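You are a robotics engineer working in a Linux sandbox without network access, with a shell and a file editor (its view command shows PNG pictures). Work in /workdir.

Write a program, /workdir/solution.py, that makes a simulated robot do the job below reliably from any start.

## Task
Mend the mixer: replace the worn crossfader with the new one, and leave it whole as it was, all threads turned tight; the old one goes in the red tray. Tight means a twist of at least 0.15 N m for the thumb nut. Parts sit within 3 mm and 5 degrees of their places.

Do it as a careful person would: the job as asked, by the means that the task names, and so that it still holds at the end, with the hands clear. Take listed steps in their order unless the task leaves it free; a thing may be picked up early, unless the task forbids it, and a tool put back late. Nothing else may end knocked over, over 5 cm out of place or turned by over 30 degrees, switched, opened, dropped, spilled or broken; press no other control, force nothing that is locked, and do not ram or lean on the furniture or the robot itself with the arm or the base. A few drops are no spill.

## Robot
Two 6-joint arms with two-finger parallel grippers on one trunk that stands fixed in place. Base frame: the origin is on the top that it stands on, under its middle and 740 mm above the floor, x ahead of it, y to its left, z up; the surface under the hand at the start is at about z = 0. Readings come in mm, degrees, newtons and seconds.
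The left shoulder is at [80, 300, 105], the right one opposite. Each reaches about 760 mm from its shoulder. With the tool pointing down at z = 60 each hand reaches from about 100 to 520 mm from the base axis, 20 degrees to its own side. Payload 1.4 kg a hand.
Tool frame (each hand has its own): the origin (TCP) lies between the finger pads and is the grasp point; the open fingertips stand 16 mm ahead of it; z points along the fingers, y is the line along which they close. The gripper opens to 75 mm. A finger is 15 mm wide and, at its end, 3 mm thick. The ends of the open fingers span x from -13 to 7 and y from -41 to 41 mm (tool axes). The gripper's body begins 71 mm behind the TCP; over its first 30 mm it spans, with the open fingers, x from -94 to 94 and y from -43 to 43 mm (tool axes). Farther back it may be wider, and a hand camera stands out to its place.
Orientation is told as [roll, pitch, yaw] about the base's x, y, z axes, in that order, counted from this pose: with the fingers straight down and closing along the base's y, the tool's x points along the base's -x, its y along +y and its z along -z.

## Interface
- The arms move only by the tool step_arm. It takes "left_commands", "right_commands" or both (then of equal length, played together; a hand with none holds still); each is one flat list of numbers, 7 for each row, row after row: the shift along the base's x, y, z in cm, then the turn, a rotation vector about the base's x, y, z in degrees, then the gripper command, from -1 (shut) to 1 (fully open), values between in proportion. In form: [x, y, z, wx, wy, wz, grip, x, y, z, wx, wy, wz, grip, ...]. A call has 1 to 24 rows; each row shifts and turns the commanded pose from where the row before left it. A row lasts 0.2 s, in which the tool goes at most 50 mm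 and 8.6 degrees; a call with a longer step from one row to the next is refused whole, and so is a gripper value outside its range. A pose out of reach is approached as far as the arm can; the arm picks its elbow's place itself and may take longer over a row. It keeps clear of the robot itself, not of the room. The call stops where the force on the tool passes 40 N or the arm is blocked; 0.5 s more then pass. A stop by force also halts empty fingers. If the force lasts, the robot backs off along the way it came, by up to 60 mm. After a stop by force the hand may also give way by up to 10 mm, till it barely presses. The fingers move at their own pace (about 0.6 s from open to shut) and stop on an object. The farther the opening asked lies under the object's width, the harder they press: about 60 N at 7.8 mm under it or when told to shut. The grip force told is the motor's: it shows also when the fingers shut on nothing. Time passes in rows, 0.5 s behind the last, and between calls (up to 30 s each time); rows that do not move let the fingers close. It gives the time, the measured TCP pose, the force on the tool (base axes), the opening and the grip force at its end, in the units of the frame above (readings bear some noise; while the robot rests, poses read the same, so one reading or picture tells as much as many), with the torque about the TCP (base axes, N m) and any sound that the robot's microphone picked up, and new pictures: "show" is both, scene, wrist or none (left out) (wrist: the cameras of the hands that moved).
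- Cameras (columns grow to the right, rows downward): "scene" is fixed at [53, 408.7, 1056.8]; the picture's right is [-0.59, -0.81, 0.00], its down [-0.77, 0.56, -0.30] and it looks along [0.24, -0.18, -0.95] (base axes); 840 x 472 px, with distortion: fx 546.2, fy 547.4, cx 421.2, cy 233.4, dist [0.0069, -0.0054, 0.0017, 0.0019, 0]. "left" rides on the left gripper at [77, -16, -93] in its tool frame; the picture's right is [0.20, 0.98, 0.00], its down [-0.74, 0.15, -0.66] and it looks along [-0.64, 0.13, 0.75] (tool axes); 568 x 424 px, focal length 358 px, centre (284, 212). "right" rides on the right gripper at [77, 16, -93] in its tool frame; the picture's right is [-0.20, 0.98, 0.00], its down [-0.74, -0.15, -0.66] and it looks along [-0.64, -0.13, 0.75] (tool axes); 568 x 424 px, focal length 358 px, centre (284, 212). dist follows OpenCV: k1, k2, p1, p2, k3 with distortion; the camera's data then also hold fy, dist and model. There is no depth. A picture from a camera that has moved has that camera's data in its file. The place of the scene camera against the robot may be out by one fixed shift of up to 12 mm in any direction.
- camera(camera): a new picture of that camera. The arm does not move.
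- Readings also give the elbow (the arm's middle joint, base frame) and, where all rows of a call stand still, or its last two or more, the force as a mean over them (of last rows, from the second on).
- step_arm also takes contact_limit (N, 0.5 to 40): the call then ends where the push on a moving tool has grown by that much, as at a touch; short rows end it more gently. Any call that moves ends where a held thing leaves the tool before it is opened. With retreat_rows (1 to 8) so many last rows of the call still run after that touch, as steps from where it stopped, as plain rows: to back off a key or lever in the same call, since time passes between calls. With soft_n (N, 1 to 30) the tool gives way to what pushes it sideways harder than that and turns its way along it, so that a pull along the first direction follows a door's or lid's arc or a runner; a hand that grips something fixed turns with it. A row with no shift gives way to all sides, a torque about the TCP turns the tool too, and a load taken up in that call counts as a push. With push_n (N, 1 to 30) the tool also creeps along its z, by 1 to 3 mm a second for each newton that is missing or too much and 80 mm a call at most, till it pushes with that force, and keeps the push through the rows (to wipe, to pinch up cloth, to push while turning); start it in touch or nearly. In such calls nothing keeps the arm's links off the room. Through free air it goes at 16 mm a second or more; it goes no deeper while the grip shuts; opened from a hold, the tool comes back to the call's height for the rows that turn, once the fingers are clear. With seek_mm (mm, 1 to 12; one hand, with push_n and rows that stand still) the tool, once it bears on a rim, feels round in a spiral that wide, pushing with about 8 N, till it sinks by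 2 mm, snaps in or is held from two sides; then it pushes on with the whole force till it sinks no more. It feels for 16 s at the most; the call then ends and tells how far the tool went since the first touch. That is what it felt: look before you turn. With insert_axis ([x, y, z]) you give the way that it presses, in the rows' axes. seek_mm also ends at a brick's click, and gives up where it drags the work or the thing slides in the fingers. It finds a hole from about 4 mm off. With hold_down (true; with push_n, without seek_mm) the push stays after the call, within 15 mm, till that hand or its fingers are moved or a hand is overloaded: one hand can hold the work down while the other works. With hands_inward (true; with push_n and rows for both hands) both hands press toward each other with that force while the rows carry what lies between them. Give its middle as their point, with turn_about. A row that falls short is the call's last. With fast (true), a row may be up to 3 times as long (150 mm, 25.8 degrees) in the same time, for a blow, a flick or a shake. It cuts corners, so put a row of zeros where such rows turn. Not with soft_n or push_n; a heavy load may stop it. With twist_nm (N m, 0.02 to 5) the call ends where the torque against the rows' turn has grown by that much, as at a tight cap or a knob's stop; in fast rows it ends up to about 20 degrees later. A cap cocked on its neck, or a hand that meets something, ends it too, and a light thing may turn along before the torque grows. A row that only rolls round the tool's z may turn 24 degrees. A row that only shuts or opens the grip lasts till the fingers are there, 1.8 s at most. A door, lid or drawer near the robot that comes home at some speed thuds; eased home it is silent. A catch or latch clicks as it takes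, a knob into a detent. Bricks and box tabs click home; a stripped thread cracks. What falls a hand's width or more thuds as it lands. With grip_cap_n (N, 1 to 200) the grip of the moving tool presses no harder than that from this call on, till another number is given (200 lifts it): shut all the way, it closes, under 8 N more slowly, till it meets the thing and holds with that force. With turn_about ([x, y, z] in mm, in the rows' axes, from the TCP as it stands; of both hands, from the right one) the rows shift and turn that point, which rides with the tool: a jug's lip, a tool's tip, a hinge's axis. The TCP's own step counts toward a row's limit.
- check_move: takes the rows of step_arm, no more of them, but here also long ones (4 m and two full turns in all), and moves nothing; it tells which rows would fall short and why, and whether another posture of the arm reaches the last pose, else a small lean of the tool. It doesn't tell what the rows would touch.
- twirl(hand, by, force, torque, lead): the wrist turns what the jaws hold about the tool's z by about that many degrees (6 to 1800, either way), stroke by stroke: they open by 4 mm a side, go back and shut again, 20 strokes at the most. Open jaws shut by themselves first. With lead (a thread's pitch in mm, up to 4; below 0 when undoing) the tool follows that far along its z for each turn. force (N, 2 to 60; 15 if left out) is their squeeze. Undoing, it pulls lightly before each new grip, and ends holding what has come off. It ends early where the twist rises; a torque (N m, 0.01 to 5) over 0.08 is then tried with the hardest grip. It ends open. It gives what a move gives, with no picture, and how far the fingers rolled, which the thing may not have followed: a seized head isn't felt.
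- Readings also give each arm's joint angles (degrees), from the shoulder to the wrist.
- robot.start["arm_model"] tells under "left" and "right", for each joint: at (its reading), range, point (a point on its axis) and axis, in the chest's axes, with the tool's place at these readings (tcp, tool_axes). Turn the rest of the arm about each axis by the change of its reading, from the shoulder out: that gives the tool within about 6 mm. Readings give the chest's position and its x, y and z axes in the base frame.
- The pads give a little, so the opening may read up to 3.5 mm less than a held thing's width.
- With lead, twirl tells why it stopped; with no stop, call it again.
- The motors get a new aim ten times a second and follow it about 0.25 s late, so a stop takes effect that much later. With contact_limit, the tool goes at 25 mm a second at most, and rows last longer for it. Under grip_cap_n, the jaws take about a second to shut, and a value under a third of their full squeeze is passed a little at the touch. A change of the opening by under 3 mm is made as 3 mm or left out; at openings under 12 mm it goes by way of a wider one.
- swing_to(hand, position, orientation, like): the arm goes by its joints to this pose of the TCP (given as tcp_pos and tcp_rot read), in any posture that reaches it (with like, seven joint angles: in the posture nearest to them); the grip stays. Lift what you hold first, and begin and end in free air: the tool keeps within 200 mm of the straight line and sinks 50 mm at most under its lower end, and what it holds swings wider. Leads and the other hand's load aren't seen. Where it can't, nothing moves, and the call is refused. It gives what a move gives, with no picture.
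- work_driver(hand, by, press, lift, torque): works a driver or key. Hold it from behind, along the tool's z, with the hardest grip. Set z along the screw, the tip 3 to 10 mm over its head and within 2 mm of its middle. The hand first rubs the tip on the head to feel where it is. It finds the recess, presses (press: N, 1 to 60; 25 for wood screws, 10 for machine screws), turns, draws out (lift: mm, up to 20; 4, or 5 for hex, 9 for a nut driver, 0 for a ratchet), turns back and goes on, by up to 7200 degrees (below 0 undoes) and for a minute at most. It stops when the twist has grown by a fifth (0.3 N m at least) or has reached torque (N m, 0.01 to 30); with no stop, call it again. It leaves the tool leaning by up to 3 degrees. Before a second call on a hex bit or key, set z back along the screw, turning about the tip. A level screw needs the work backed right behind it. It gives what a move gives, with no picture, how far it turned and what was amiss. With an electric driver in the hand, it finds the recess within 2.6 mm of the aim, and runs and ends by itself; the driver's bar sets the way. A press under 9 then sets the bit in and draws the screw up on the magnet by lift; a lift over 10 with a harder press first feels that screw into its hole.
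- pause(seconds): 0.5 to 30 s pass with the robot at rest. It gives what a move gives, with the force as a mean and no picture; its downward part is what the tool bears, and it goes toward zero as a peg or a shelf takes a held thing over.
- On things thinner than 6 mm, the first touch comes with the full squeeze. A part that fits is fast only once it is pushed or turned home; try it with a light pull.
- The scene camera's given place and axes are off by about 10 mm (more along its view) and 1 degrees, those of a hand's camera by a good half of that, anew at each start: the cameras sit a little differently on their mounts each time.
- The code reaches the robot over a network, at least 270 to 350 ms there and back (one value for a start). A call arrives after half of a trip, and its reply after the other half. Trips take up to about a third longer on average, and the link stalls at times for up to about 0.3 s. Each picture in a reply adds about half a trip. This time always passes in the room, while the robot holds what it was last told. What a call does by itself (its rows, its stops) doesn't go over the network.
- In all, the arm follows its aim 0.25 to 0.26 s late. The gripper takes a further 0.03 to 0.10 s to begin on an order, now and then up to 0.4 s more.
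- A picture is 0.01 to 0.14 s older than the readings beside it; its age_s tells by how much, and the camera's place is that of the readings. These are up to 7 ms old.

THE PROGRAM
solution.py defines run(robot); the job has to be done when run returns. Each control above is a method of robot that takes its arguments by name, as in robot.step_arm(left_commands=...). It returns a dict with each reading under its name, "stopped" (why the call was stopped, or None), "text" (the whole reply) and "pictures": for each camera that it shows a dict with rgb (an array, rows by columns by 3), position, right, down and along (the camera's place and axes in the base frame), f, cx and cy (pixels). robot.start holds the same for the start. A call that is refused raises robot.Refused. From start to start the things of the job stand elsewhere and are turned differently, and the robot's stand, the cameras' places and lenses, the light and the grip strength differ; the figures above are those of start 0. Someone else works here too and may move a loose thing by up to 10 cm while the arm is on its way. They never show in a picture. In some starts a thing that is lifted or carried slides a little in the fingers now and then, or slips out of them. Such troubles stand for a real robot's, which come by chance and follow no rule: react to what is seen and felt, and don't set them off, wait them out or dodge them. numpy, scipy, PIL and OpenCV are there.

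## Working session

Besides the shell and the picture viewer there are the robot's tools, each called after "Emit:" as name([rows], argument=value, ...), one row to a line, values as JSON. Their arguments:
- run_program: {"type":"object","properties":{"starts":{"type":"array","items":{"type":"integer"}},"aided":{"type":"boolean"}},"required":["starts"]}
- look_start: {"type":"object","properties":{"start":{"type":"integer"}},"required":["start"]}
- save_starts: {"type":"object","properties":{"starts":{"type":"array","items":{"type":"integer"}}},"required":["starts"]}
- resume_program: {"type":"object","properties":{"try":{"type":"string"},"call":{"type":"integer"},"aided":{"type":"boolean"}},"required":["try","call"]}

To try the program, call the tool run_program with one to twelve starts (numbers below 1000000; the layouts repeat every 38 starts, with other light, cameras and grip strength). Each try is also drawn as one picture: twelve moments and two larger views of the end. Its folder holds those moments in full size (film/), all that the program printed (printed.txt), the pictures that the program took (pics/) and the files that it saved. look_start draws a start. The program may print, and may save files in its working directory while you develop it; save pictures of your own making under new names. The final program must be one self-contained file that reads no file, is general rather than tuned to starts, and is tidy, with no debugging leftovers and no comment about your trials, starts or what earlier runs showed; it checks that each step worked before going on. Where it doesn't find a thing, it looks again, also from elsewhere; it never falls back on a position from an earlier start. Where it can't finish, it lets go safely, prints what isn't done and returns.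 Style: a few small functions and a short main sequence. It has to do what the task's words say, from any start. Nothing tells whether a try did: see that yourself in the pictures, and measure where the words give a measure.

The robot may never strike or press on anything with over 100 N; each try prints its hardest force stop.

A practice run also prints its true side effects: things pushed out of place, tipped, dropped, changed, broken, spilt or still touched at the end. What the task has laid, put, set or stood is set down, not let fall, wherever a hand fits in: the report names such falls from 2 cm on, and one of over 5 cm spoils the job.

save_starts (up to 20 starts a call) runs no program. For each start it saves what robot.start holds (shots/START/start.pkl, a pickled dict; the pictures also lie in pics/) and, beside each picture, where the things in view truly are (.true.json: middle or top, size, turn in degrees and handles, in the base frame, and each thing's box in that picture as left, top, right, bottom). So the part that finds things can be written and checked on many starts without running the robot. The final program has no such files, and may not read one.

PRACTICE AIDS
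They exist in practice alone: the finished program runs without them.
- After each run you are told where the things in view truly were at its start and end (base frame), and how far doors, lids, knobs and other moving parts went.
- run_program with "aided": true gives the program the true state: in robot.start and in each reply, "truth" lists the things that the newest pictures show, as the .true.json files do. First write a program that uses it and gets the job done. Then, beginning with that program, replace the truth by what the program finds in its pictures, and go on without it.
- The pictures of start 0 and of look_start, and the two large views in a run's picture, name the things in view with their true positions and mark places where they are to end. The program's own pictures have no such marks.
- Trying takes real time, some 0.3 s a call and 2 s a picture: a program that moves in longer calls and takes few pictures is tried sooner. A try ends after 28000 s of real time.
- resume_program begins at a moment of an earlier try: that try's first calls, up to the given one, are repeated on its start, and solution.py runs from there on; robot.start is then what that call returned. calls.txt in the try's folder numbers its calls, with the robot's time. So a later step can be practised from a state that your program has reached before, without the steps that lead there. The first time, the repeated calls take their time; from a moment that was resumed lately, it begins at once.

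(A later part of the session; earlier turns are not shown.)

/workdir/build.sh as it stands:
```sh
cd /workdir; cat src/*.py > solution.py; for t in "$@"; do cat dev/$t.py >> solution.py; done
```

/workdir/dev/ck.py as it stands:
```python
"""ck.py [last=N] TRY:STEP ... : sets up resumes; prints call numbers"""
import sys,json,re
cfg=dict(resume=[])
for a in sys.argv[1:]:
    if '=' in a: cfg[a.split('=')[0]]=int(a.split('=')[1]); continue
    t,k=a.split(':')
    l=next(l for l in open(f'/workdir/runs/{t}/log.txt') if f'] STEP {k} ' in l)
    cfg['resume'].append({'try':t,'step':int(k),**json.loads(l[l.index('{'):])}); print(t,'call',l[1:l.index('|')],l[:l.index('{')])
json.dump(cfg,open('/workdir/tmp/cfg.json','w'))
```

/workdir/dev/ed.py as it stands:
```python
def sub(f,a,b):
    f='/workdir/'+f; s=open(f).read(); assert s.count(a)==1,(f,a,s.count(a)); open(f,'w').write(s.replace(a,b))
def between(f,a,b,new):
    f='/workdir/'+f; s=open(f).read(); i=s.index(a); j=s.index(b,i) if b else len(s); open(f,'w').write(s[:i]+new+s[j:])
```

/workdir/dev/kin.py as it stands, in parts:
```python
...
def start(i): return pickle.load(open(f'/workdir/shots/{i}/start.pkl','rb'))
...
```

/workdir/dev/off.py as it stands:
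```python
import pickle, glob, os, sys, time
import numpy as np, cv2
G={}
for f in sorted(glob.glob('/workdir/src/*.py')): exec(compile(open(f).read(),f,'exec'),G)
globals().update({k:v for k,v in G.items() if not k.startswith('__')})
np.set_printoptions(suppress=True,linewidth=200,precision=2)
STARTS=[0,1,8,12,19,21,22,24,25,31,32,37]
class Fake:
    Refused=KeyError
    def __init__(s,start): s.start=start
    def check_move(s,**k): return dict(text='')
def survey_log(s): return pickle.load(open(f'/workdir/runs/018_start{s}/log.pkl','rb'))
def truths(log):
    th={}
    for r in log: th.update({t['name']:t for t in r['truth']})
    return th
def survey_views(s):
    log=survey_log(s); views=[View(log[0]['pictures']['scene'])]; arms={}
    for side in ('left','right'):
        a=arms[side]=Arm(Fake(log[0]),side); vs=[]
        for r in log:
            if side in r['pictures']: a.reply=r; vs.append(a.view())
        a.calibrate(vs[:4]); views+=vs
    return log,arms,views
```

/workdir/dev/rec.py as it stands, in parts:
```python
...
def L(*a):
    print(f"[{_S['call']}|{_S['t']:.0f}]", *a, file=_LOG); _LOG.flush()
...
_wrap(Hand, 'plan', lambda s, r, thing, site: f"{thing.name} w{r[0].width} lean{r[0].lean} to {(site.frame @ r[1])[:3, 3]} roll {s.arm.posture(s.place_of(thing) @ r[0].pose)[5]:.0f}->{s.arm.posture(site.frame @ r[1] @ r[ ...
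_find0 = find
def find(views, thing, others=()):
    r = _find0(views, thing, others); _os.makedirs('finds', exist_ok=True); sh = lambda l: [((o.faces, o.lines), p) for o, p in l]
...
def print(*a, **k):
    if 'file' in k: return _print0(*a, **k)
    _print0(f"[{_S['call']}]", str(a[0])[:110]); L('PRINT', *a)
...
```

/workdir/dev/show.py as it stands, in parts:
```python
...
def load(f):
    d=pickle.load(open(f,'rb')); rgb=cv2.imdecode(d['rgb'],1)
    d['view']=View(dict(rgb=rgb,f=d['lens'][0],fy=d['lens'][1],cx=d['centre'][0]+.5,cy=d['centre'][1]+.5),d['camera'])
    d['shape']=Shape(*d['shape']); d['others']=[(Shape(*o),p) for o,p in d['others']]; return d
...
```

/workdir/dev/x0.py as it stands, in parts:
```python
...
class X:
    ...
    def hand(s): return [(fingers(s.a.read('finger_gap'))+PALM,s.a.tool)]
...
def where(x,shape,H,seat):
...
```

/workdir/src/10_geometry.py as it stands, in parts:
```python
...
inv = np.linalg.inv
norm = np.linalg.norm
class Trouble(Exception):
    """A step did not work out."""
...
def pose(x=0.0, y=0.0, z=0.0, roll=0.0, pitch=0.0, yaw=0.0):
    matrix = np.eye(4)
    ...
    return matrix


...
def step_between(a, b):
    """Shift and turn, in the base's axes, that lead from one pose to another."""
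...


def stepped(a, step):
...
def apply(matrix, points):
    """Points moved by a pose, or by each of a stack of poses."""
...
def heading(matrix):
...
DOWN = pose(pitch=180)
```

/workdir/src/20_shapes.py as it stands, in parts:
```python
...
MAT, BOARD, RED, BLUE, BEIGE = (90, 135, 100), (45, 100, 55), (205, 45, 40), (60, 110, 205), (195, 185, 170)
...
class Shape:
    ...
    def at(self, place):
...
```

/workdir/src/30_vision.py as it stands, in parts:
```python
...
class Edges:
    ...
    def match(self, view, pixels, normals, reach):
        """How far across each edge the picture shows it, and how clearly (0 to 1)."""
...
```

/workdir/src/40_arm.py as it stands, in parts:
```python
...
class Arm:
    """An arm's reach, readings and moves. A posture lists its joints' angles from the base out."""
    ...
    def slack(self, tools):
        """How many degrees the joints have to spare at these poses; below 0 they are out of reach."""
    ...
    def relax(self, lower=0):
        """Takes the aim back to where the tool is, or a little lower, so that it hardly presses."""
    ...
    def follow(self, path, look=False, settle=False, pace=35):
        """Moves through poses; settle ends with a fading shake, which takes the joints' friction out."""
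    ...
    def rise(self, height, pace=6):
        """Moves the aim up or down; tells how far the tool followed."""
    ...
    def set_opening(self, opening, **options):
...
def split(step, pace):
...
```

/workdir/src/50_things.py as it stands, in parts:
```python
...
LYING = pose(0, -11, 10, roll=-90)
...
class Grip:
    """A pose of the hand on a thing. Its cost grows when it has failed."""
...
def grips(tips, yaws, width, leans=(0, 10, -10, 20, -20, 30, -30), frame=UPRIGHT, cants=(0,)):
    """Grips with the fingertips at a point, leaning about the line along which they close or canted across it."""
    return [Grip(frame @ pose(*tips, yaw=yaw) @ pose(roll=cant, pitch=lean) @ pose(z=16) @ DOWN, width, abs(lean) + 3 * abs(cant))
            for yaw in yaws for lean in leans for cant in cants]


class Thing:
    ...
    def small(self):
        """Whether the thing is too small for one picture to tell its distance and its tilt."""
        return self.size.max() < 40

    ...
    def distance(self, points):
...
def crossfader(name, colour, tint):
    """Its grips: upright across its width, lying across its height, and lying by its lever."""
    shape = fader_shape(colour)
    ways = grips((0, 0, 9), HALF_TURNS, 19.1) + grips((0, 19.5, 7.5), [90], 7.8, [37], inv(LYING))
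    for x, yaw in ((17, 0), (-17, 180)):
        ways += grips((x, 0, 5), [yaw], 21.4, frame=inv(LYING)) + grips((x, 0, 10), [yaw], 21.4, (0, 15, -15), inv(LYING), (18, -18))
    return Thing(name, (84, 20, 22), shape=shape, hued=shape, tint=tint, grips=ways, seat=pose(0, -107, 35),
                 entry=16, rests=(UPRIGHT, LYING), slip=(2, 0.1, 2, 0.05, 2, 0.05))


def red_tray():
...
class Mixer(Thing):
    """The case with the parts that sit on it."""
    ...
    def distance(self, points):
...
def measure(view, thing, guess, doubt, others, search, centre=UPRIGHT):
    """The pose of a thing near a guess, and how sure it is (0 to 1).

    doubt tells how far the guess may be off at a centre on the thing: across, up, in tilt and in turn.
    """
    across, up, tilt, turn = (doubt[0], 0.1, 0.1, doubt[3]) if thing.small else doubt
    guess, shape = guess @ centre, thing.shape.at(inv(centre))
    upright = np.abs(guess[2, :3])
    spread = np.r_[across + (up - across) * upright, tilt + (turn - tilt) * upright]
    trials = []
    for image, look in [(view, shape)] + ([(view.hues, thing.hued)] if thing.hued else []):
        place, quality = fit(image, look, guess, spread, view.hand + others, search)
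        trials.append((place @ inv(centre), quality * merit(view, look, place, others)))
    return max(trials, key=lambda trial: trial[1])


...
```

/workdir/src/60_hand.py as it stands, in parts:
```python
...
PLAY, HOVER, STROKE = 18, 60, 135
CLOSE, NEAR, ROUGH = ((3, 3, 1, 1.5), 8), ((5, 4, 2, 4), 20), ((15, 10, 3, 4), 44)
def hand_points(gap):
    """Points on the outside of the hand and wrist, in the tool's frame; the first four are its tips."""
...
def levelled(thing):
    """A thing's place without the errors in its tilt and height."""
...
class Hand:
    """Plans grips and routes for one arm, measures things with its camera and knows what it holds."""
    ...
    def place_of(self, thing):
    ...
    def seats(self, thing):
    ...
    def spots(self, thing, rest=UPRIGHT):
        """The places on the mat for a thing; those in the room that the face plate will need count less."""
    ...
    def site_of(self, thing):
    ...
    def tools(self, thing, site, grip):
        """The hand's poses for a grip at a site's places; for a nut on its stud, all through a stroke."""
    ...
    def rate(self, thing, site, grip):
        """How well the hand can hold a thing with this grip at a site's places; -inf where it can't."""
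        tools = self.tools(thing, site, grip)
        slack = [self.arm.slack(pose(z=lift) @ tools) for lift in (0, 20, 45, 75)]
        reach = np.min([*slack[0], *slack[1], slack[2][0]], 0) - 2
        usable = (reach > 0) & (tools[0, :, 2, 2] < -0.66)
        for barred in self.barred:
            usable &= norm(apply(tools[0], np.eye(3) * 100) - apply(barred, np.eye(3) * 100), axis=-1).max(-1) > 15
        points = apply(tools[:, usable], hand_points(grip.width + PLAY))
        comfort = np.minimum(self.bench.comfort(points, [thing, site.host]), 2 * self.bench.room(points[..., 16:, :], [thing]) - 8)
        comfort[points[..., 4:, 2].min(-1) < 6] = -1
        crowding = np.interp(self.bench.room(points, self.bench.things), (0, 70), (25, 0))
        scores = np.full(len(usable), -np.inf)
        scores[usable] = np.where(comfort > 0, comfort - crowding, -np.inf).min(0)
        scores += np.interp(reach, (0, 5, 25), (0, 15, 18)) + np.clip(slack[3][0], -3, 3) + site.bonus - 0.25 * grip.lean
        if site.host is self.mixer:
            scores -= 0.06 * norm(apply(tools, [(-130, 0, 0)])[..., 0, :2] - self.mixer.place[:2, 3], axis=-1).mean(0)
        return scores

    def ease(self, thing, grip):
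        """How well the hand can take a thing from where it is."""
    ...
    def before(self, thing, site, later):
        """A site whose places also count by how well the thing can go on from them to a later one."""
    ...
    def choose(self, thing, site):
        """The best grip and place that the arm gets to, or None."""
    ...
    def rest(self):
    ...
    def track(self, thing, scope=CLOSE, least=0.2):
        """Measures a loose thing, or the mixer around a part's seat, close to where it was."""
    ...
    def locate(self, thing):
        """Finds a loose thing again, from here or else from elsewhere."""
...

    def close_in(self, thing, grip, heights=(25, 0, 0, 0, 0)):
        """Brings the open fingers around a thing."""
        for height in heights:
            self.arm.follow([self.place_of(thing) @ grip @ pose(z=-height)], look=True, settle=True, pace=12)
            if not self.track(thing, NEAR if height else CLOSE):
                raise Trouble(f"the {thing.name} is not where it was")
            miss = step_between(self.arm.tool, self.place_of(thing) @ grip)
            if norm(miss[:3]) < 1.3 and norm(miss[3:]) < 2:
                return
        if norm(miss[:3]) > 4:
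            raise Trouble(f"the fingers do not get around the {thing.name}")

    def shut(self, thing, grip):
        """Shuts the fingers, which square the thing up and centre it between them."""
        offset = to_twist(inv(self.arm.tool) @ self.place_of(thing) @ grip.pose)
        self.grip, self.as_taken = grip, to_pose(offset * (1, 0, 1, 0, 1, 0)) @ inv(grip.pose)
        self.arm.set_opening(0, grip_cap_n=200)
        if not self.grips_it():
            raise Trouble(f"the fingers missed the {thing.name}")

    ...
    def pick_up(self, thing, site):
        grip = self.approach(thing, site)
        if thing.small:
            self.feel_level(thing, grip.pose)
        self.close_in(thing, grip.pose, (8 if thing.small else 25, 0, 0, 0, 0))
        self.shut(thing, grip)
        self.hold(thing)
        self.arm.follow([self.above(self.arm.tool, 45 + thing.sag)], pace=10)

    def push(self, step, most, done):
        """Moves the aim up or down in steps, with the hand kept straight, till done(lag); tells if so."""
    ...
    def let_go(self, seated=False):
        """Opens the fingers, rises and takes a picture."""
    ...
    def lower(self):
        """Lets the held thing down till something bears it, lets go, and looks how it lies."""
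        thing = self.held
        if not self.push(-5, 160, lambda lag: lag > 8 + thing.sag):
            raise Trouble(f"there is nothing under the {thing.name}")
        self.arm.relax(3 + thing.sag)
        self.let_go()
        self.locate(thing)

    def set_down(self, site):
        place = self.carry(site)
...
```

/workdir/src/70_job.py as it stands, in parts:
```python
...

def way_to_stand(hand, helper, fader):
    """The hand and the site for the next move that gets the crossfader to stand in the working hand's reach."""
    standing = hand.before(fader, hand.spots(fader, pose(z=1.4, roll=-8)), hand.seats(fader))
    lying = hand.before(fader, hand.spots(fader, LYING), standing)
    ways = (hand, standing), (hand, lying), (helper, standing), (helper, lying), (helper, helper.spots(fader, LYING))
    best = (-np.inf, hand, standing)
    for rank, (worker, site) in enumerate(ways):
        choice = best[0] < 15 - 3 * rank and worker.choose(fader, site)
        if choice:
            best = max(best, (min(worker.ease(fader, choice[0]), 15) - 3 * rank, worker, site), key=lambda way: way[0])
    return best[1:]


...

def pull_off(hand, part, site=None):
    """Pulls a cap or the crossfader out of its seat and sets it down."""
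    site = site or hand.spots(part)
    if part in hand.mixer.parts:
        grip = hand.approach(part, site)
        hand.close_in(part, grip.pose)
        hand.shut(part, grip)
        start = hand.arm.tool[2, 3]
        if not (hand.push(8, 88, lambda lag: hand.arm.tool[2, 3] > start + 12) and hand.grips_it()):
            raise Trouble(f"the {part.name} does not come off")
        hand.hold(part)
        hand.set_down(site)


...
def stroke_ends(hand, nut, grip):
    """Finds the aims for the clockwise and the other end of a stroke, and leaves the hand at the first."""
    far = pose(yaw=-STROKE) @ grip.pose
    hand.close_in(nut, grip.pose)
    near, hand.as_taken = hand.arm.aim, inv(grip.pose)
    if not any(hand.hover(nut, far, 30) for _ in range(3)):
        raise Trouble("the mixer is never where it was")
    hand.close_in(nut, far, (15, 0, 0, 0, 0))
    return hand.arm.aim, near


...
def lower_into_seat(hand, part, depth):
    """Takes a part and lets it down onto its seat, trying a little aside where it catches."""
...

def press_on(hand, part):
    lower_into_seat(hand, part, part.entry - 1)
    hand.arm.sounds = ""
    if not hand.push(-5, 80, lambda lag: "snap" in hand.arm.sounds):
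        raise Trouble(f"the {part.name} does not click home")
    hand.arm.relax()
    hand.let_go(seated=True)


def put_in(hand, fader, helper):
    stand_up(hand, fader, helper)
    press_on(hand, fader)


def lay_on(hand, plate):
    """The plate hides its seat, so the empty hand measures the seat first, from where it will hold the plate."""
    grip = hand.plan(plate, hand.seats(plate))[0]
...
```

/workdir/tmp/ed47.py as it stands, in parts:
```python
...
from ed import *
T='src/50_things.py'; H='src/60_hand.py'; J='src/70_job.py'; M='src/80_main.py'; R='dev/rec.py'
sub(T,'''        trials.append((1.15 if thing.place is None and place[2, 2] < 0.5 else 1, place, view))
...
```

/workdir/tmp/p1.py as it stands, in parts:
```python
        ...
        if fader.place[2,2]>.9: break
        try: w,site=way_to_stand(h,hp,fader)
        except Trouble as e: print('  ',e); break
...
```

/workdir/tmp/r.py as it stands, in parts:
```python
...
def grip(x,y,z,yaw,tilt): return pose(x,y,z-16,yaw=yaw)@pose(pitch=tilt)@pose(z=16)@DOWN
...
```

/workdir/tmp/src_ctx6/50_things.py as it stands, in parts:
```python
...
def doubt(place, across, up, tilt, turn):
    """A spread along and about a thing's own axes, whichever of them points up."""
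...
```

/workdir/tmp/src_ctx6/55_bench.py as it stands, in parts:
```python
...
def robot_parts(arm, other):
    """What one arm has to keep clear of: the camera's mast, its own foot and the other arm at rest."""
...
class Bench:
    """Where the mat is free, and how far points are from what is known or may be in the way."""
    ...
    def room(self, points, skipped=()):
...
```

View /workdir/tmp/o.png

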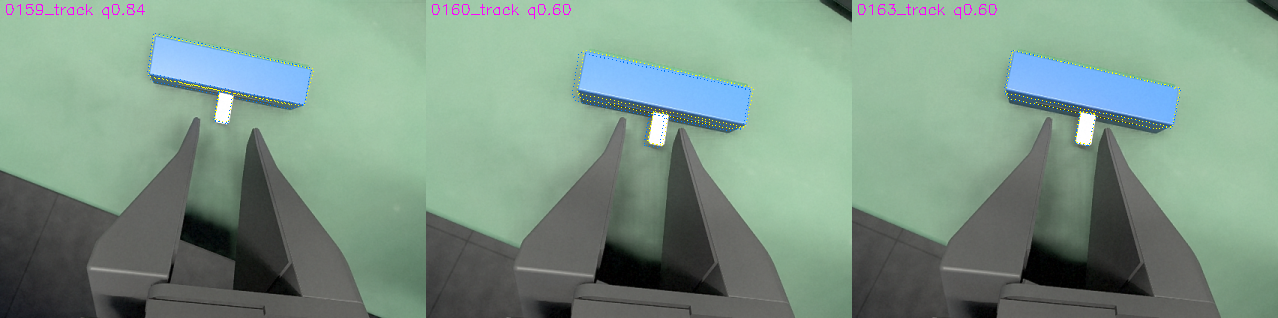

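```bash
cd /workdir && cat > dev/offck.py <<'EOF'
"""offline checkpoint loader: hand, helper, tray, fader = ck(TRY, step)"""
import sys; sys.path.insert(0,'/workdir/dev')
from off import *
def ck(t,k):
    d=pickle.load(open(f'/workdir/runs/{t}/ck{k:02d}.pkl','rb')); robot=Fake(pickle.load(open('/workdir/shots/0/start.pkl','rb')))
    arms=[Arm(robot,s) for s in (d['side'],'left' if d['side']=='right' else 'right')]
    mixer,tray,fader=Mixer(),red_tray(),crossfader("new crossfader",BLUE,BLUE); al=[mixer,tray,fader,mixer.fader,mixer.plate,*mixer.nuts,*mixer.caps]
    for th,p,r in zip(al,d['places'],d['raised']): th.place,th.raised=p,r
    things=[al[i] for i in d['loose']]; mixer.parts=[al[i] for i in d['parts']]; hands=[]
    for a,b,h in zip(arms,arms[::-1],d['hands']):
        a.mount=h['mount']; bench=Bench.__new__(Bench); bench.things,bench.fixtures=things,robot_parts(a,b); xx,yy=np.meshgrid(*[np.arange(360)*5]*2); bench.cells=np.dstack([xx-600,yy-900,0*xx]); bench.mat,bench.open=h['mat'].astype(np.float32),h['open'].astype(np.float32)
        hands.append(Hand(a,bench,mixer))
    return hands[0],hands[1],tray,fader
def why(h,th,g,site=None):
    site=site or h.site_of(th); tools=h.tools(th,site,g); sl=[h.arm.slack(pose(z=l)@tools).min() for l in (0,20,45,75)]; pts=apply(tools,hand_points(g.width+PLAY))
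    return f"w{g.width} lean{g.lean} slack {np.round(sl)} down {tools[0,0,2,2]:.2f} room {h.bench.room(pts,[th,site.host]).min():.0f} body {h.bench.room(pts[...,16:,:],[th]).min():.0f} low {pts[...,4:,2].min():.0f} rate {h.rate(th,site,g)[0]:.0f}"
EOF
cat > tmp/p2.py <<'EOF'
import sys; sys.path.insert(0,'/workdir/dev')
from offck import *
h,hp,tray,f=ck('029_start8',0)
print(apply(inv(levelled(h.mixer)),levelled(f)[:3,3]), heading(inv(levelled(h.mixer))@levelled(f)))
for g in f.grips:
    if (levelled(f)@g.pose)[2,2]<-.5: print(why(h,f,g))
EOF
python3 tmp/p2.py; python3 - <<'EOF'
import cv2,glob
fs=sorted(glob.glob('/workdir/runs/029_start8/pics/*'));fs=[f for f in fs if f.endswith('png')];print([f.split('/')[-1] for f in fs])
a=cv2.imread([f for f in fs if 'scene' in f][-1]); cv2.imwrite('/workdir/tmp/o.png',a)
EOF
```

```text
[199.94 139.01   9.97] -35.31223811860361
w7.8 lean37 slack [-31. -32. -34. -36.] down -0.80 room 94 body 96 low 9 rate -inf
w21.4 lean0 slack [-10. -10. -10. -10.] down -1.00 room 31 body 31 low 26 rate -inf
w21.4 lean10 slack [-10. -10. -11. -13.] down -0.98 room 50 body 50 low 21 rate -inf
w21.4 lean10 slack [-10. -10. -10. -10.] down -0.98 room 17 body 17 low 24 rate -inf
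w21.4 lean20 slack [-10. -12. -14. -16.] down -0.94 room 68 body 68 low 16 rate -inf
w21.4 lean20 slack [-10. -10. -10. -10.] down -0.94 room 20 body 20 low 22 rate -inf
w21.4 lean30 slack [-14. -16. -18. -20.] down -0.87 room 85 body 85 low 11 rate -inf
w21.4 lean30 slack [-10. -10. -10. -10.] down -0.87 room 21 body 21 low 19 rate -inf
w21.4 lean54 slack [-10. -10. -10. -10.] down -0.95 room 14 body 14 low 21 rate -inf
w21.4 lean54 slack [-18. -20. -22. -24.] down -0.95 room 59 body 59 low 21 rate -inf
w21.4 lean69 slack [-10. -10. -10. -10.] down -0.92 room 39 body 39 low 14 rate -inf
w21.4 lean69 slack [-22. -24. -26. -28.] down -0.92 room 83 body 83 low 14 rate -inf
w21.4 lean69 slack [ 18.  11. -10. -10.] down -0.92 room -6 body -6 low 19 rate -inf
w21.4 lean69 slack [-16. -18. -20. -22.] down -0.92 room 46 body 46 low 19 rate -inf
w21.4 lean0 slack [-10. -10. -10. -12.] down -1.00 room 18 body 27 low 25 rate -inf
w21.4 lean10 slack [-10. -10. -10. -10.] down -0.98 room 16 body 22 low 21 rate -inf
w21.4 lean10 slack [-10. -10. -11. -14.] down -0.98 room 27 body 36 low 24 rate -inf
w21.4 lean20 slack [-10. -10. -10. -10.] down -0.94 room 15 body 15 low 16 rate -inf
w21.4 lean20 slack [-10. -12. -15. -17.] down -0.94 room 40 body 50 low 22 rate -inf
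w21.4 lean30 slack [-10. -10. -10. -10.] down -0.87 room 20 body 20 low 11 rate -inf
w21.4 lean30 slack [-14. -16. -19. -21.] down -0.87 room 52 body 64 low 19 rate -inf
w21.4 lean54 slack [-20. -21. -24. -26.] down -0.95 room 41 body 54 low 21 rate -inf
w21.4 lean54 slack [16. 16. 16.  3.] down -0.95 room 5 body 10 low 21 rate -inf
w21.4 lean69 slack [-18. -19. -22. -24.] down -0.92 room 38 body 49 low 14 rate -inf
w21.4 lean69 slack [16. 16. 16. 16.] down -0.92 room -0 body -0 low 14 rate -inf
w21.4 lean69 slack [-23. -25. -27. -30.] down -0.92 room 54 body 68 low 19 rate -inf
w21.4 lean69 slack [ 15.   8. -10. -10.] down -0.92 room 18 body 27 low 19 rate -inf
['000_left.png', '000_right.png', '000_scene.png', '001_left.png', '002_left.png', '004_left.png', '005_right.png', '007_right.png', '008_right.png', '010_scene.png', '011_left.png', '013_right.png', '014_right.png', '020_right.png', '021_right.png', '023_right.png', '024_scene.png', '027_right.png', '031_right.png', '034_right.png', '037_right.png', '040_right.png', '042_right.png']
```

View /workdir/tmp/o.png

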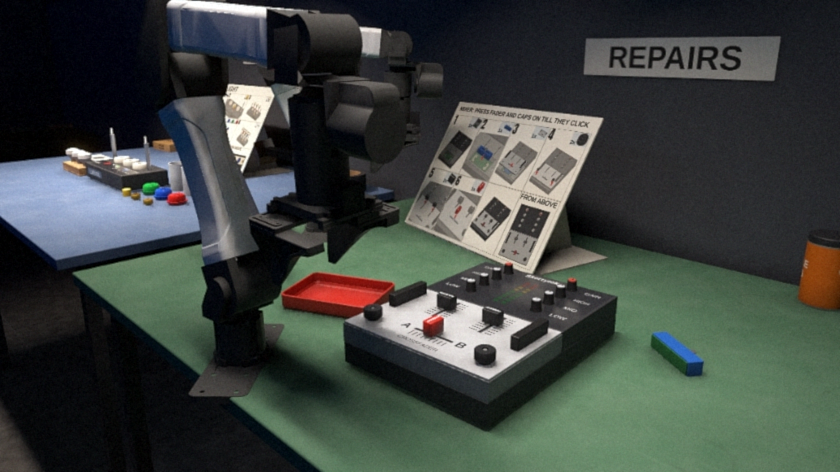

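```bash
cd /workdir && cat > tmp/ed48.py <<'EOF'
import sys; sys.path.insert(0,'/workdir/dev')
from ed import *
T='src/50_things.py'; H='src/60_hand.py'; J='src/70_job.py'; M='src/80_main.py'
sub(T,'''        ways += grips((x, 0, 5), [yaw], 21.4, frame=inv(LYING)) + grips((x, 0, 10), [yaw], 21.4, (0, 15, -15), inv(LYING), (18, -18))
''','''        ways += grips((x, 0, 5), [yaw], 21.4, frame=inv(LYING))
        ways += grips((x, 0, 11), [yaw], 21.4, range(-24, 25, 8), inv(LYING), (14, -14, 19, -19, 24, -24))
''')
sub(H,'''        reach = np.min([*slack[0], *slack[1], slack[2][0]], 0) - 2
''','''        reach = np.min([*slack[0], *slack[1], slack[2 if site.host else 1][0]], 0) - 2
''')
sub(H,'''np.clip(slack[3][0], -3, 3) + site.bonus''','''np.clip(slack[2][0], -6, 0) + np.clip(slack[3][0], -3, 3) + site.bonus''')
sub(T,'''    across, up, tilt, turn = (doubt[0], 0.1, 0.1, doubt[3]) if thing.small else doubt
    guess, shape = guess @ centre, thing.shape.at(inv(centre))
    upright = np.abs(guess[2, :3])
    spread = np.r_[across + (up - across) * upright, tilt + (turn - tilt) * upright]
''','''    guess, shape = guess @ centre, thing.shape.at(inv(centre))
    (across, up, tilt, turn), upright = doubt, np.abs(guess[2, :3])
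    up, tilt = 0.1 if thing.small else up, np.where([np.delete(thing.size, k).max() < 40 for k in range(3)], 0.1, tilt)
    spread = np.r_[across + (up - across) * upright, tilt + (turn - tilt) * upright]
''')
sub(T,'''across, up, in tilt and in turn.
''','''across, up, in tilt and in turn.
    A picture hardly tells the distance of a small thing or the roll of a slim one, so these are kept.
''')
sub(T,'''Whether the thing is too small for one picture to tell its distance and its tilt.''','''Whether the thing is too small for one picture to tell its distance.''')
sub(H,'''        self.arm.relax(3 + thing.sag)
        self.let_go()
        self.locate(thing)
''','''        self.arm.relax(3 + thing.sag)
        self.let_go()
        thing.place = pose(z=thing.level) @ levelled(thing)
        self.locate(thing)
''')
between(H,'    def close_in(self','    def shut(self','''    def close_in(self, thing, grip, height=25):
        """Brings the open fingers around a thing, from a height, till they get no closer."""
        misses = [np.inf]
        for back in (height, 0, 0, 0, 0):
            self.arm.follow([self.place_of(thing) @ grip @ pose(z=-back)], look=True, settle=True, pace=12)
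            if not self.track(thing, NEAR if back else CLOSE):
                raise Trouble(f"the {thing.name} is not where it was")
            miss = step_between(self.arm.tool, self.place_of(thing) @ grip)
            misses.append(norm(miss[:3]))
            if (misses[-1] < 1.3 and norm(miss[3:]) < 2) or (len(misses) > 3 and misses[-1] > 0.8 * misses[-2]):
                break
        if misses[-1] > 4:
            raise Trouble(f"the fingers do not get around the {thing.name}")

''')
sub(H,'(8 if thing.small else 25, 0, 0, 0, 0))','8 if thing.small else 25)')
sub(J,'far, (15, 0, 0, 0, 0))','far, 15)')
between(J,'def way_to_stand(','def pull_off(','''def way_to_stand(hand, helper, fader, eager):
    """The hand and the site for the next move that gets the crossfader to stand in the working hand's reach."""
    standing = hand.before(fader, hand.spots(fader, pose(z=1.4, roll=-8)), hand.seats(fader))
    lying = hand.before(fader, hand.spots(fader, LYING), standing)
    ways = (hand, standing), (hand, lying), (helper, standing), (helper, lying), (helper, helper.spots(fader, LYING))
    best, enough = (-np.inf, hand, standing), -np.inf if eager else 15
    for rank, (worker, site) in enumerate(ways):
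        choice = best[0] <= enough - 3 * rank and worker.choose(fader, site)
        if choice:
            best = max(best, (min(worker.ease(fader, choice[0]), 15) - 3 * rank, worker, site), key=lambda way: way[0])
    return best[1:]


def stand_up(hand, fader, helper):
    """Stands the crossfader up by its lever, after moving it to where the hand has room for that."""
    for move in range(6):
        if fader.place[2, 2] > 0.9 and hand.choose(fader, hand.seats(fader)):
            return helper.rest()
        worker, site = way_to_stand(hand, helper, fader, eager=move > 0)
        (helper if worker is hand else hand).rest()
        worker.pick_up(fader, site)
        worker.set_down(site)
    raise Trouble(f"the {fader.name} does not stand")


''')
EOF
python3 tmp/ed48.py; cat > tmp/p2.py <<'EOF'
import sys; sys.path.insert(0,'/workdir/dev')
from offck import *
h,hp,tray,f=ck('029_start8',0); rng=np.random.default_rng(0); f0=f.place; m0=h.mixer.place
for k in range(10):
    f.place=stepped(f0,np.r_[rng.normal(0,8,2),0,0,0,rng.normal(-4,4)]); h.mixer.place=stepped(m0,np.r_[rng.normal(0,6,2),0,0,0,rng.normal(-2,2)])
    e=[h.ease(f,g) for g in f.grips]; g=f.grips[np.argmax(e)]; print(np.isfinite(e).sum(),why(h,f,g))
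EOF
python3 tmp/p2.py
```

```text
8 w21.4 lean50 slack [ 18.  16.   4. -10.] down -0.96 room 8 body 12 low 21 rate 4
20 w21.4 lean81 slack [23. 23. 19.  7.] down -0.86 room 27 body 27 low 10 rate 15
21 w21.4 lean88 slack [31. 27. 21. 10.] down -0.88 room 31 body 31 low 11 rate 24
14 w21.4 lean65 slack [22. 22. 20.  8.] down -0.94 room 8 body 8 low 18 rate 7
20 w21.4 lean96 slack [26. 24. 17.  0.] down -0.83 room 25 body 31 low 15 rate 14
9 w21.4 lean88 slack [ 14.   7. -10. -10.] down -0.88 room 31 body 31 low 11 rate 9
5 w21.4 lean96 slack [18. 18. 18.  8.] down -0.83 room 10 body 26 low 15 rate 1
12 w21.4 lean96 slack [ 21.  18.   9. -10.] down -0.83 room 36 body 36 low 15 rate 15
17 w21.4 lean96 slack [ 21.  15.   3. -10.] down -0.83 room 31 body 33 low 15 rate 13
10 w21.4 lean80 slack [ 21.  16.   6. -10.] down -0.90 room 20 body 20 low 15 rate 8
```

```bash
cd /workdir && cat > tmp/ed49.py <<'EOF'
import sys; sys.path.insert(0,'/workdir/dev')
from ed import *
T='src/50_things.py'; H='src/60_hand.py'; J='src/70_job.py'; M='src/80_main.py'; R='dev/rec.py'
sub(T,'''    return [Grip(frame @ pose(*tips, yaw=yaw) @ pose(roll=cant, pitch=lean) @ pose(z=16) @ DOWN, width, abs(lean) + 3 * abs(cant))
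''','''    return [Grip(frame @ pose(*tips, cant, 0, yaw) @ pose(pitch=lean) @ pose(z=16) @ DOWN, width, abs(lean) + 3 * abs(cant))
''')
sub(T,'grips((x, 0, 11), [yaw], 21.4, range','grips((x, 0, 10), [yaw], 23.5, range')
between(J,'def press_on(','def put_in(','''def press_on(hand, part):
    """Presses a part home, after a new grip has let it settle straight on its seat."""
    arm = hand.arm
    lower_into_seat(hand, part, part.entry - 1)
    arm.sounds = ""
    for most in (45, 80):
        arm.relax(3)
        arm.set_opening(hand.grip.width + 8)
        arm.set_opening(0)
        if hand.push(-5, most, lambda lag: "snap" in arm.sounds):
            arm.relax()
            return hand.let_go(seated=True)
    raise Trouble(f"the {part.name} does not click home")


''')
sub(R,"_find0 = find\n","""_sinks0 = sinks
def sinks(hand, seat, depth):
    _S['left'] = None; rise = hand.arm.rise
    def rec(h, pace=6):
        if h > 0: _S['left'] = (inv(hand.mixer.place @ seat) @ hand.place_of(hand.held))[:3, 3]
        return rise(h, pace)
    hand.arm.rise = rec
    try: r = _sinks0(hand, seat, depth)
    finally: del hand.arm.rise
    L('SINKS', hand.held.name, r, (inv(hand.mixer.place @ seat) @ hand.place_of(hand.held))[:3, 3] if r else _S['left'], 'entry-depth', hand.held.entry - depth); return r
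_find0 = find
""")
EOF
python3 tmp/ed49.py; cat > dev/sum.py <<'EOF'
"""sum.py TRY... : per step time, sink tries, snap force, troubles"""
import sys,re,glob
for t in [p.split('/')[-1] for a in sys.argv[1:] for p in sorted(glob.glob('/workdir/runs/'+a))]:
    out=[]; cur=None
    for l in open(f'/workdir/runs/{t}/log.txt'):
        m=re.match(r'\[(\d+)\|(\d+)\]',l)
        if not m: continue
        if '] STEP' in l: cur=[l.split()[2]+'@'+m[1],int(m[2]),0,'']; out.append(cur)
        if not cur: continue
        if re.search(r'\. [lr] 20 d \[ ?-?0\. +-?0\. +-?0\. ?\] \[',l) and 'gap' in l and 'cap' not in l: cur[2]+=1
        f=re.search(r' F \[ *(\S+) +(\S+) +([-\d.]+) ?\]',l)
        if 'HEARD' in l: cur[3]+=' '+l.split('HEARD')[1].split()[0][:5]+'%.0f'%float(f[3])
        if 'STOP' in l and 'twist' not in l.split('STOP')[1][:90] and 'torque' not in l.split('STOP')[1][:90]: cur[3]+=' STOP'
        if 'PRINT Trouble' in l: cur[3]+=f' T{m[1]}'
        if 'CRASH' in l: cur[3]+=' CRASH'
    print(t[4:],' | '.join(f"{c[0]}{' x%d'%c[2] if c[2] else ''}{c[3]}" for c in out),m[2])
EOF
python3 dev/sum.py 029_start1 029_start12 029_start24 029_start37; python3 tmp/p2.py | cut -c1-100
```

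```text
start1 0@19 | 1@78 pop-1 | 2@105 pop-1 | 3@131 pop-0 | 4@156 | 5@218 | 6@278 | 7@307 pop-1 | 8@332 x1 snap10 | 9@361 x1 | 10@393 x1 | 11@477 x1 | 12@570 x2 snap14 | 13@610 x1 snap17 | 14@647 x4 STOP T694 snap24 2185
start12 0@18 | 1@73 pop-0 | 2@99 pop-0 | 3@128 pop-1 | 4@152 | 5@214 | 6@276 | 7@304 pop1 | 8@330 x1 snap16 | 9@359 x1 | 10@388 x1 | 11@475 x1 | 12@573 x1 snap9 | 13@609 x1 snap16 | 14@644 x2 snap12 2032
start24 0@19 | 1@50 pop-2 | 2@76 pop-1 | 3@101 pop-1 | 4@127 | 5@189 | 6@249 | 7@282 pop-0 | 8@312 x1 snap11 | 9@340 x1 | 10@368 x1 | 11@457 x1 T471 | 12@564 x1 snap17 | 13@599 x2 snap18 | 14@647 x1 snap27 1982
start37 0@19 | 1@110 pop-1 | 2@137 pop0 | 3@162 pop0 | 4@192 | 5@253 | 6@316 | 7@344 pop-1 | 8@373 x1 snap28 | 9@411 x1 | 10@441 x2 | 11@536 x2 | 12@627 x2 snap22 | 13@683 x1 snap19 | 14@727 x2 snap26 2090
16 w23.5 lean81 slack [30. 26. 19.  4.] down -0.86 room 11 body 11 low 16 rate 6
19 w23.5 lean88 slack [29. 29. 27. 18.] down -0.88 room 26 body 26 low 10 rate 14
17 w23.5 lean80 slack [33. 29. 23. 12.] down -0.90 room 19 body 19 low 14 rate 15
15 w23.5 lean73 slack [27. 26. 19.  7.] down -0.91 room 11 body 11 low 13 rate 8
20 w23.5 lean80 slack [30. 26. 19.  4.] down -0.90 room 17 body 17 low 16 rate 11
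9 w23.5 lean80 slack [ 19.  14.   2. -10.] down -0.90 room 18 body 18 low 14 rate 6
4 w23.5 lean72 slack [ 24.  19.  10. -10.] down -0.91 room 8 body 8 low 17 rate -1
17 w23.5 lean96 slack [ 10.  10.   2. -10.] down -0.83 room 31 body 31 low 13 rate 13
17 w23.5 lean88 slack [30. 26. 19.  5.] down -0.88 room 27 body 27 low 14 rate 15
8 w23.5 lean58 slack [24. 24. 17.  3.] down -0.93 room 8 body 8 low 16 rate 9
```

```bash
cd /workdir && cat > tmp/ed50.py <<'EOF'
import sys; sys.path.insert(0,'/workdir/dev')
from ed import *
sub('src/70_job.py','''    lower_into_seat(hand, part, part.entry - 1)
    arm.sounds = ""
''','''    arm.sounds = ""
    lower_into_seat(hand, part, part.entry - 1)
''')
EOF
python3 tmp/ed50.py; sed -i 's/way_to_stand(h,hp,fader)/way_to_stand(h,hp,fader,_>0)/' tmp/p1.py; sh build.sh rec; python3 -c "import solution"; python3 dev/ck.py cap=2900; python3 tmp/p1.py 8 19 22 2>&1 | grep -E "==|up |NONE|rror" | cut -c1-130
```

```text
== 8 right
   up right new w 23.5 lean 50 | r551 s1 roll-98 sl20 -> r298 s-44 roll6 sl41 [ 268. -492.] 0.5s
   up right new w 7.8 lean 37 | r284 s-51 roll54 sl25 -> r352 s43 roll86 sl32 [320. -60.] 0.6s
== 19 left
   up left new w 21.4 lean 0 | r417 s-86 roll-29 sl19 -> r377 s0 roll0 sl25 [420. 311.] 0.3s
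   up left new w 7.8 lean 37 | r361 s-5 roll60 sl20 -> r357 s-6 roll8 sl37 [420. 260.] 0.4s
== 22 right
   up right new w 21.4 lean 0 | r187 s71 roll-113 sl5 -> r215 s-92 roll23 sl37 [  70. -506.] 0.7s
   up right new w 7.8 lean 37 | r187 s-98 roll66 sl8 -> r214 s-123 roll77 sl31 [ -60. -480.] 0.5s
```

Emit:
run_program(starts=[8,19,21,22,25,31,32], aided=true)

```text
start 8: the program ran to its end; ended at 2276 s after 785 calls; force stops 0; side effects: none; picture: runs/030_start8/film.png
truly, at the start (base frame, mm): scratch mixer middle [378.0, -279.0, 38.0], turned -40.0 degrees; face plate middle [329.0, -336.0, 69.0], turned -40.0 degrees; new crossfader middle [625.0, -299.0, 10.0], turned 101.0 degrees; thumb nut middle [234.0, -317.0, 69.0], turned -40.0 degrees; black fader cap middle [326.0, -285.0, 72.0], turned -40.0 degrees; thumb nut middle [364.0, -427.0, 69.0], turned -40.0 degrees; black fader cap middle [381.0, -331.0, 72.0], turned -40.0 degrees; red fader cap middle [309.0, -361.0, 72.0], turned -40.0 degrees; worn crossfader middle [309.0, -361.0, 54.0], turned -40.0 degrees; scrap tray top [161.0, -120.0, 4.0], turned -20.0 degrees; red tray middle [161.0, -120.0, 13.0], turned -20.0 degrees; leaflet middle [440.0, 224.0, 133.0], turned -56.0 degrees; gaffer roll middle [64.0, 700.0, 24.0], turned -45.0 degrees
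truly, at the end (base frame, mm): scratch mixer middle [377.0, -278.0, 38.0], turned -41.0 degrees; face plate middle [328.0, -334.0, 69.0], turned -40.0 degrees; thumb nut middle [233.0, -315.0, 69.0], turned 51.0 degrees; black fader cap middle [325.0, -283.0, 72.0], turned -41.0 degrees; thumb nut middle [363.0, -426.0, 69.0], turned 51.0 degrees; black fader cap middle [380.0, -330.0, 72.0], turned -40.0 degrees; red fader cap middle [308.0, -359.0, 72.0], turned -41.0 degrees; worn crossfader middle [165.0, -117.0, 23.0], turned -21.0 degrees; scrap tray top [161.0, -120.0, 4.0], turned -20.0 degrees; red tray middle [161.0, -120.0, 13.0], turned -20.0 degrees; leaflet middle [448.0, 230.0, 133.0], turned -55.0 degrees
[29] Trouble: the fingers missed the new crossfader.
[65] Trouble: there is no way to move the new crossfader.
[785] The mixer is mended.

start 19: the program ran to its end; ended at 2153 s after 848 calls; force stops 0; side effects: none; picture: runs/030_start19/film.png
truly, at the start (base frame, mm): scratch mixer middle [249.0, 42.0, 38.0], turned -178.0 degrees; face plate middle [246.0, 117.0, 69.0], turned -178.0 degrees; new crossfader middle [74.0, -107.0, 10.0], turned -54.0 degrees; thumb nut middle [329.0, 167.0, 69.0], turned -178.0 degrees; black fader cap middle [283.0, 82.0, 72.0], turned -178.0 degrees; thumb nut middle [159.0, 161.0, 69.0], turned -178.0 degrees; black fader cap middle [211.0, 79.0, 72.0], turned -178.0 degrees; red fader cap middle [245.0, 149.0, 72.0], turned -178.0 degrees; worn crossfader middle [245.0, 149.0, 54.0], turned -178.0 degrees; scrap tray top [504.0, 48.0, 4.0], turned -155.0 degrees; red tray middle [504.0, 48.0, 13.0], turned -155.0 degrees; leaflet middle [662.0, -233.0, 133.0], turned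 -177.0 degrees; cable tie tub middle [-70.0, -420.0, 56.0], turned 180.0 degrees
truly, at the end (base frame, mm): scratch mixer middle [246.0, 40.0, 38.0], turned -177.0 degrees; face plate middle [243.0, 115.0, 69.0], turned -177.0 degrees; new crossfader middle [241.0, 147.0, 54.0], turned 3.0 degrees; thumb nut middle [325.0, 167.0, 69.0], turned -75.0 degrees; black fader cap middle [280.0, 80.0, 72.0], turned -176.0 degrees; thumb nut middle [155.0, 158.0, 69.0], turned -82.0 degrees; black fader cap middle [208.0, 76.0, 72.0], turned -176.0 degrees; red fader cap middle [241.0, 147.0, 72.0], turned -176.0 degrees; worn crossfader middle [491.0, 40.0, 23.0], turned -94.0 degrees; scrap tray top [504.0, 48.0, 4.0], turned -155.0 degrees; cable tie tub middle [-70.0, -420.0, 56.0], turned 180.0 degrees; jack packet middle [-190.0, -410.0, 20.0], turned -173.0 degrees; red tray middle [504.0, 48.0, 13.0], turned -155.0 degrees
[848] The mixer is mended.

start 21: the program ran to its end; ended at 645 s after 246 calls; force stops 0; side effects: none; picture: runs/030_start21/film.png
truly, at the start (base frame, mm): scratch mixer middle [308.0, 234.0, 38.0], turned -128.0 degrees; face plate middle [249.0, 280.0, 69.0], turned -128.0 degrees; new crossfader middle [193.0, 21.0, 10.0], turned -165.0 degrees; thumb nut middle [264.0, 376.0, 69.0], turned -128.0 degrees; black fader cap middle [300.0, 286.0, 72.0], turned -128.0 degrees; thumb nut middle [160.0, 241.0, 69.0], turned -128.0 degrees; black fader cap middle [256.0, 229.0, 72.0], turned -128.0 degrees; red fader cap middle [224.0, 299.0, 72.0], turned -128.0 degrees; scrap tray top [617.0, 301.0, 4.0], turned -127.0 degrees; cable tie tub middle [460.0, -346.0, 56.0], turned -135.0 degrees; jack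 packet middle [368.0, -424.0, 20.0], turned -128.0 degrees; contact cleaner tin middle [283.0, -509.0, 70.0], turned -135.0 degrees; red tray middle [617.0, 301.0, 13.0], turned -127.0 degrees; leaflet middle [832.0, 236.0, 133.0], turned -140.0 degrees
truly, at the end (base frame, mm): scratch mixer middle [308.0, 234.0, 38.0], turned -128.0 degrees; face plate middle [249.0, 280.0, 69.0], turned -128.0 degrees; new crossfader middle [195.0, -86.0, 19.0], turned 0.0 degrees; thumb nut middle [160.0, 241.0, 69.0], turned -128.0 degrees; black fader cap middle [113.0, 58.0, 9.0], turned 93.0 degrees; red fader cap middle [316.0, -21.0, 9.0], turned 123.0 degrees; worn crossfader middle [224.0, 299.0, 54.0], turned -128.0 degrees; scrap tray top [617.0, 301.0, 4.0], turned -127.0 degrees; contact cleaner tin middle [283.0, -509.0, 70.0], turned -135.0 degrees; jack packet middle [368.0, -424.0, 20.0], turned -128.0 degrees; cable tie tub middle [460.0, -346.0, 56.0], turned -135.0 degrees
[235] Trouble: there is no way to move the right nut.
[237] Trouble: there is no way to move the right nut.
[239] Trouble: there is no way to move the right nut.
[241] Trouble: there is no way to move the right nut.
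[246] Not done: unscrew the right nut, lift off the face plate, scrap the worn crossfader, put in the new crossfader

start 22: the program ran to its end; ended at 2409 s after 850 calls; force stops 0; side effects: none; picture: runs/030_start22/film.png
truly, at the start (base frame, mm): scratch mixer middle [312.0, -217.0, 38.0], turned 127.0 degrees; face plate middle [372.0, -172.0, 69.0], turned 127.0 degrees; new crossfader middle [136.0, -111.0, 10.0], turned -164.0 degrees; thumb nut middle [461.0, -212.0, 69.0], turned 127.0 degrees; black fader cap middle [364.0, -223.0, 72.0], turned 127.0 degrees; thumb nut middle [358.0, -76.0, 69.0], turned 127.0 degrees; black fader cap middle [321.0, -166.0, 72.0], turned 127.0 degrees; red fader cap middle [398.0, -153.0, 72.0], turned 127.0 degrees; worn crossfader middle [398.0, -153.0, 54.0], turned 127.0 degrees; scrap tray top [447.0, -440.0, 4.0], turned 114.0 degrees; red tray middle [447.0, -440.0, 13.0], turned 114.0 degrees; leaflet middle [290.0, -652.0, 133.0], turned 148.0 degrees
truly, at the end (base frame, mm): scratch mixer middle [312.0, -217.0, 38.0], turned 127.0 degrees; face plate middle [372.0, -172.0, 69.0], turned 128.0 degrees; new crossfader middle [398.0, -153.0, 54.0], turned 127.0 degrees; thumb nut middle [461.0, -212.0, 69.0], turned 148.0 degrees; black fader cap middle [364.0, -223.0, 72.0], turned 128.0 degrees; thumb nut middle [358.0, -76.0, 69.0], turned -148.0 degrees; black fader cap middle [321.0, -166.0, 72.0], turned 127.0 degrees; red fader cap middle [398.0, -153.0, 72.0], turned 130.0 degrees; worn crossfader middle [447.0, -439.0, 23.0], turned -81.0 degrees; scrap tray top [447.0, -440.0, 4.0], turned 114.0 degrees; red tray middle [447.0, -440.0, 13.0], turned 114.0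 degrees; leaflet middle [290.0, -652.0, 133.0], turned 148.0 degrees
[498] Trouble: the left nut does not go onto its seat.
[850] The mixer is mended.

start 25: the program ran to its end; ended at 1065 s after 351 calls; force stops 0; side effects: none; picture: runs/030_start25/film.png
truly, at the start (base frame, mm): scratch mixer middle [328.0, -227.0, 38.0], turned 132.0 degrees; face plate middle [383.0, -177.0, 69.0], turned 132.0 degrees; thumb nut middle [475.0, -208.0, 69.0], turned 132.0 degrees; black fader cap middle [380.0, -228.0, 72.0], turned 132.0 degrees; thumb nut middle [361.0, -82.0, 69.0], turned 132.0 degrees; black fader cap middle [332.0, -175.0, 72.0], turned 132.0 degrees; red fader cap middle [407.0, -155.0, 72.0], turned 132.0 degrees; worn crossfader middle [407.0, -155.0, 54.0], turned 132.0 degrees; scrap tray top [451.0, -519.0, 4.0], turned 118.0 degrees; red tray middle [451.0, -519.0, 13.0], turned 118.0 degrees; leaflet middle [269.0, -677.0, 133.0], turned 127.0 degrees
truly, at the end (base frame, mm): scratch mixer middle [328.0, -227.0, 38.0], turned 132.0 degrees; face plate middle [158.0, 60.0, 11.0], turned -92.0 degrees; new crossfader middle [-169.0, -496.0, 19.0], turned -62.0 degrees; thumb nut middle [519.0, -322.0, 8.0], turned -110.0 degrees; black fader cap middle [295.0, -19.0, 9.0], turned 133.0 degrees; thumb nut middle [521.0, -400.0, 8.0], turned -174.0 degrees; black fader cap middle [460.0, -360.0, 9.0], turned -137.0 degrees; worn crossfader middle [448.0, -520.0, 23.0], turned 118.0 degrees; scrap tray top [451.0, -519.0, 4.0], turned 118.0 degrees; cable tie tub middle [-276.0, -389.0, 56.0], turned 135.0 degrees; jack packet middle [-354.0, -297.0, 20.0], turned 142.0 degrees; contact cleaner tin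 middle [-438.0, -212.0, 70.0], turned 135.0 degrees
[339] Trouble: stopped in row 8 (right hand): the arm was blocked (forearm on something outside); the commanded pose
[341] Trouble: a pose is out of reach.
[343] Trouble: a pose is out of reach.
[345] Trouble: a pose is out of reach.
[351] Trouble: a pose is out of reach.
[351] Not done: put in the new crossfader, lay on the face plate, screw on the left nut, screw on the right nut, pre

start 31: the program ran to its end; ended at 2064 s after 743 calls; force stops 0; side effects: none; picture: runs/030_start31/film.png
truly, at the start (base frame, mm): scratch mixer middle [240.0, 23.0, 38.0], turned 172.0 degrees; face plate middle [249.0, 97.0, 69.0], turned 172.0 degrees; new crossfader middle [25.0, -137.0, 10.0], turned 107.0 degrees; thumb nut middle [340.0, 133.0, 69.0], turned 172.0 degrees; black fader cap middle [280.0, 56.0, 72.0], turned 172.0 degrees; thumb nut middle [171.0, 155.0, 69.0], turned 172.0 degrees; black fader cap middle [209.0, 65.0, 72.0], turned 172.0 degrees; red fader cap middle [254.0, 129.0, 72.0], turned 172.0 degrees; scrap tray top [482.0, 111.0, 4.0], turned -162.0 degrees; red tray middle [482.0, 111.0, 13.0], turned -162.0 degrees; leaflet middle [611.0, -208.0, 133.0], turned 166.0 degrees
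truly, at the end (base frame, mm): scratch mixer middle [241.0, 24.0, 38.0], turned 172.0 degrees; face plate middle [252.0, 99.0, 69.0], turned 172.0 degrees; new crossfader middle [256.0, 130.0, 54.0], turned -8.0 degrees; thumb nut middle [343.0, 133.0, 69.0], turned -81.0 degrees; black fader cap middle [282.0, 56.0, 72.0], turned 172.0 degrees; thumb nut middle [174.0, 157.0, 69.0], turned -102.0 degrees; black fader cap middle [211.0, 67.0, 72.0], turned 172.0 degrees; red fader cap middle [256.0, 130.0, 72.0], turned 172.0 degrees; worn crossfader middle [484.0, 111.0, 23.0], turned 48.0 degrees; scrap tray top [482.0, 111.0, 4.0], turned -162.0 degrees; cable tie tub middle [-70.0, -420.0, 56.0], turned 180.0 degrees; red tray middle [482.0, 111.0, 13.0], turned -162.0 degrees
[743] The mixer is mended.

start 32: the program ran to its end; ended at 1084 s after 394 calls; force stops 0; side effects: none; picture: runs/030_start32/film.png
truly, at the start (base frame, mm): scratch mixer middle [253.0, 168.0, 38.0], turned 177.0 degrees; face plate middle [257.0, 242.0, 69.0], turned 177.0 degrees; new crossfader middle [122.0, -106.0, 10.0], turned -63.0 degrees; thumb nut middle [345.0, 285.0, 69.0], turned 177.0 degrees; black fader cap middle [291.0, 204.0, 72.0], turned 177.0 degrees; black fader cap middle [219.0, 208.0, 72.0], turned 177.0 degrees; red fader cap middle [259.0, 274.0, 72.0], turned 177.0 degrees; worn crossfader middle [259.0, 274.0, 54.0], turned 177.0 degrees; scrap tray top [506.0, 53.0, 4.0], turned 141.0 degrees; leaflet middle [523.0, -323.0, 133.0], turned -178.0 degrees; red tray middle [506.0, 53.0, 13.0], turned 141.0 degrees
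truly, at the end (base frame, mm): scratch mixer middle [253.0, 168.0, 38.0], turned 177.0 degrees; face plate middle [112.0, 125.0, 60.0], turned -135.0 degrees; new crossfader middle [259.0, 274.0, 54.0], turned -3.0 degrees; thumb nut middle [520.0, 261.0, 8.0], turned -3.0 degrees; black fader cap middle [186.0, -50.0, 9.0], turned -88.0 degrees; black fader cap middle [246.0, -71.0, 9.0], turned -88.0 degrees; red fader cap middle [325.0, -69.0, 9.0], turned 107.0 degrees; worn crossfader middle [496.0, 63.0, 23.0], turned 36.0 degrees; scrap tray top [506.0, 53.0, 4.0], turned 141.0 degrees; leaflet middle [523.0, -323.0, 133.0], turned -178.0 degrees; red tray middle [506.0, 53.0, 13.0], turned 141.0 degrees
[320] Trouble: stopped in row 1 (left hand): the held thing left the tool; the commanded pose is now the measured on
[384] Trouble: there is no way to move the face plate.
[386] Trouble: there is no way to move the face plate.
[388] Trouble: there is no way to move the face plate.
[390] Trouble: there is no way to move the face plate.
[394] Not done: lay on the face plate, screw on the left nut, screw on the right nut, press on the left cap, press o
```

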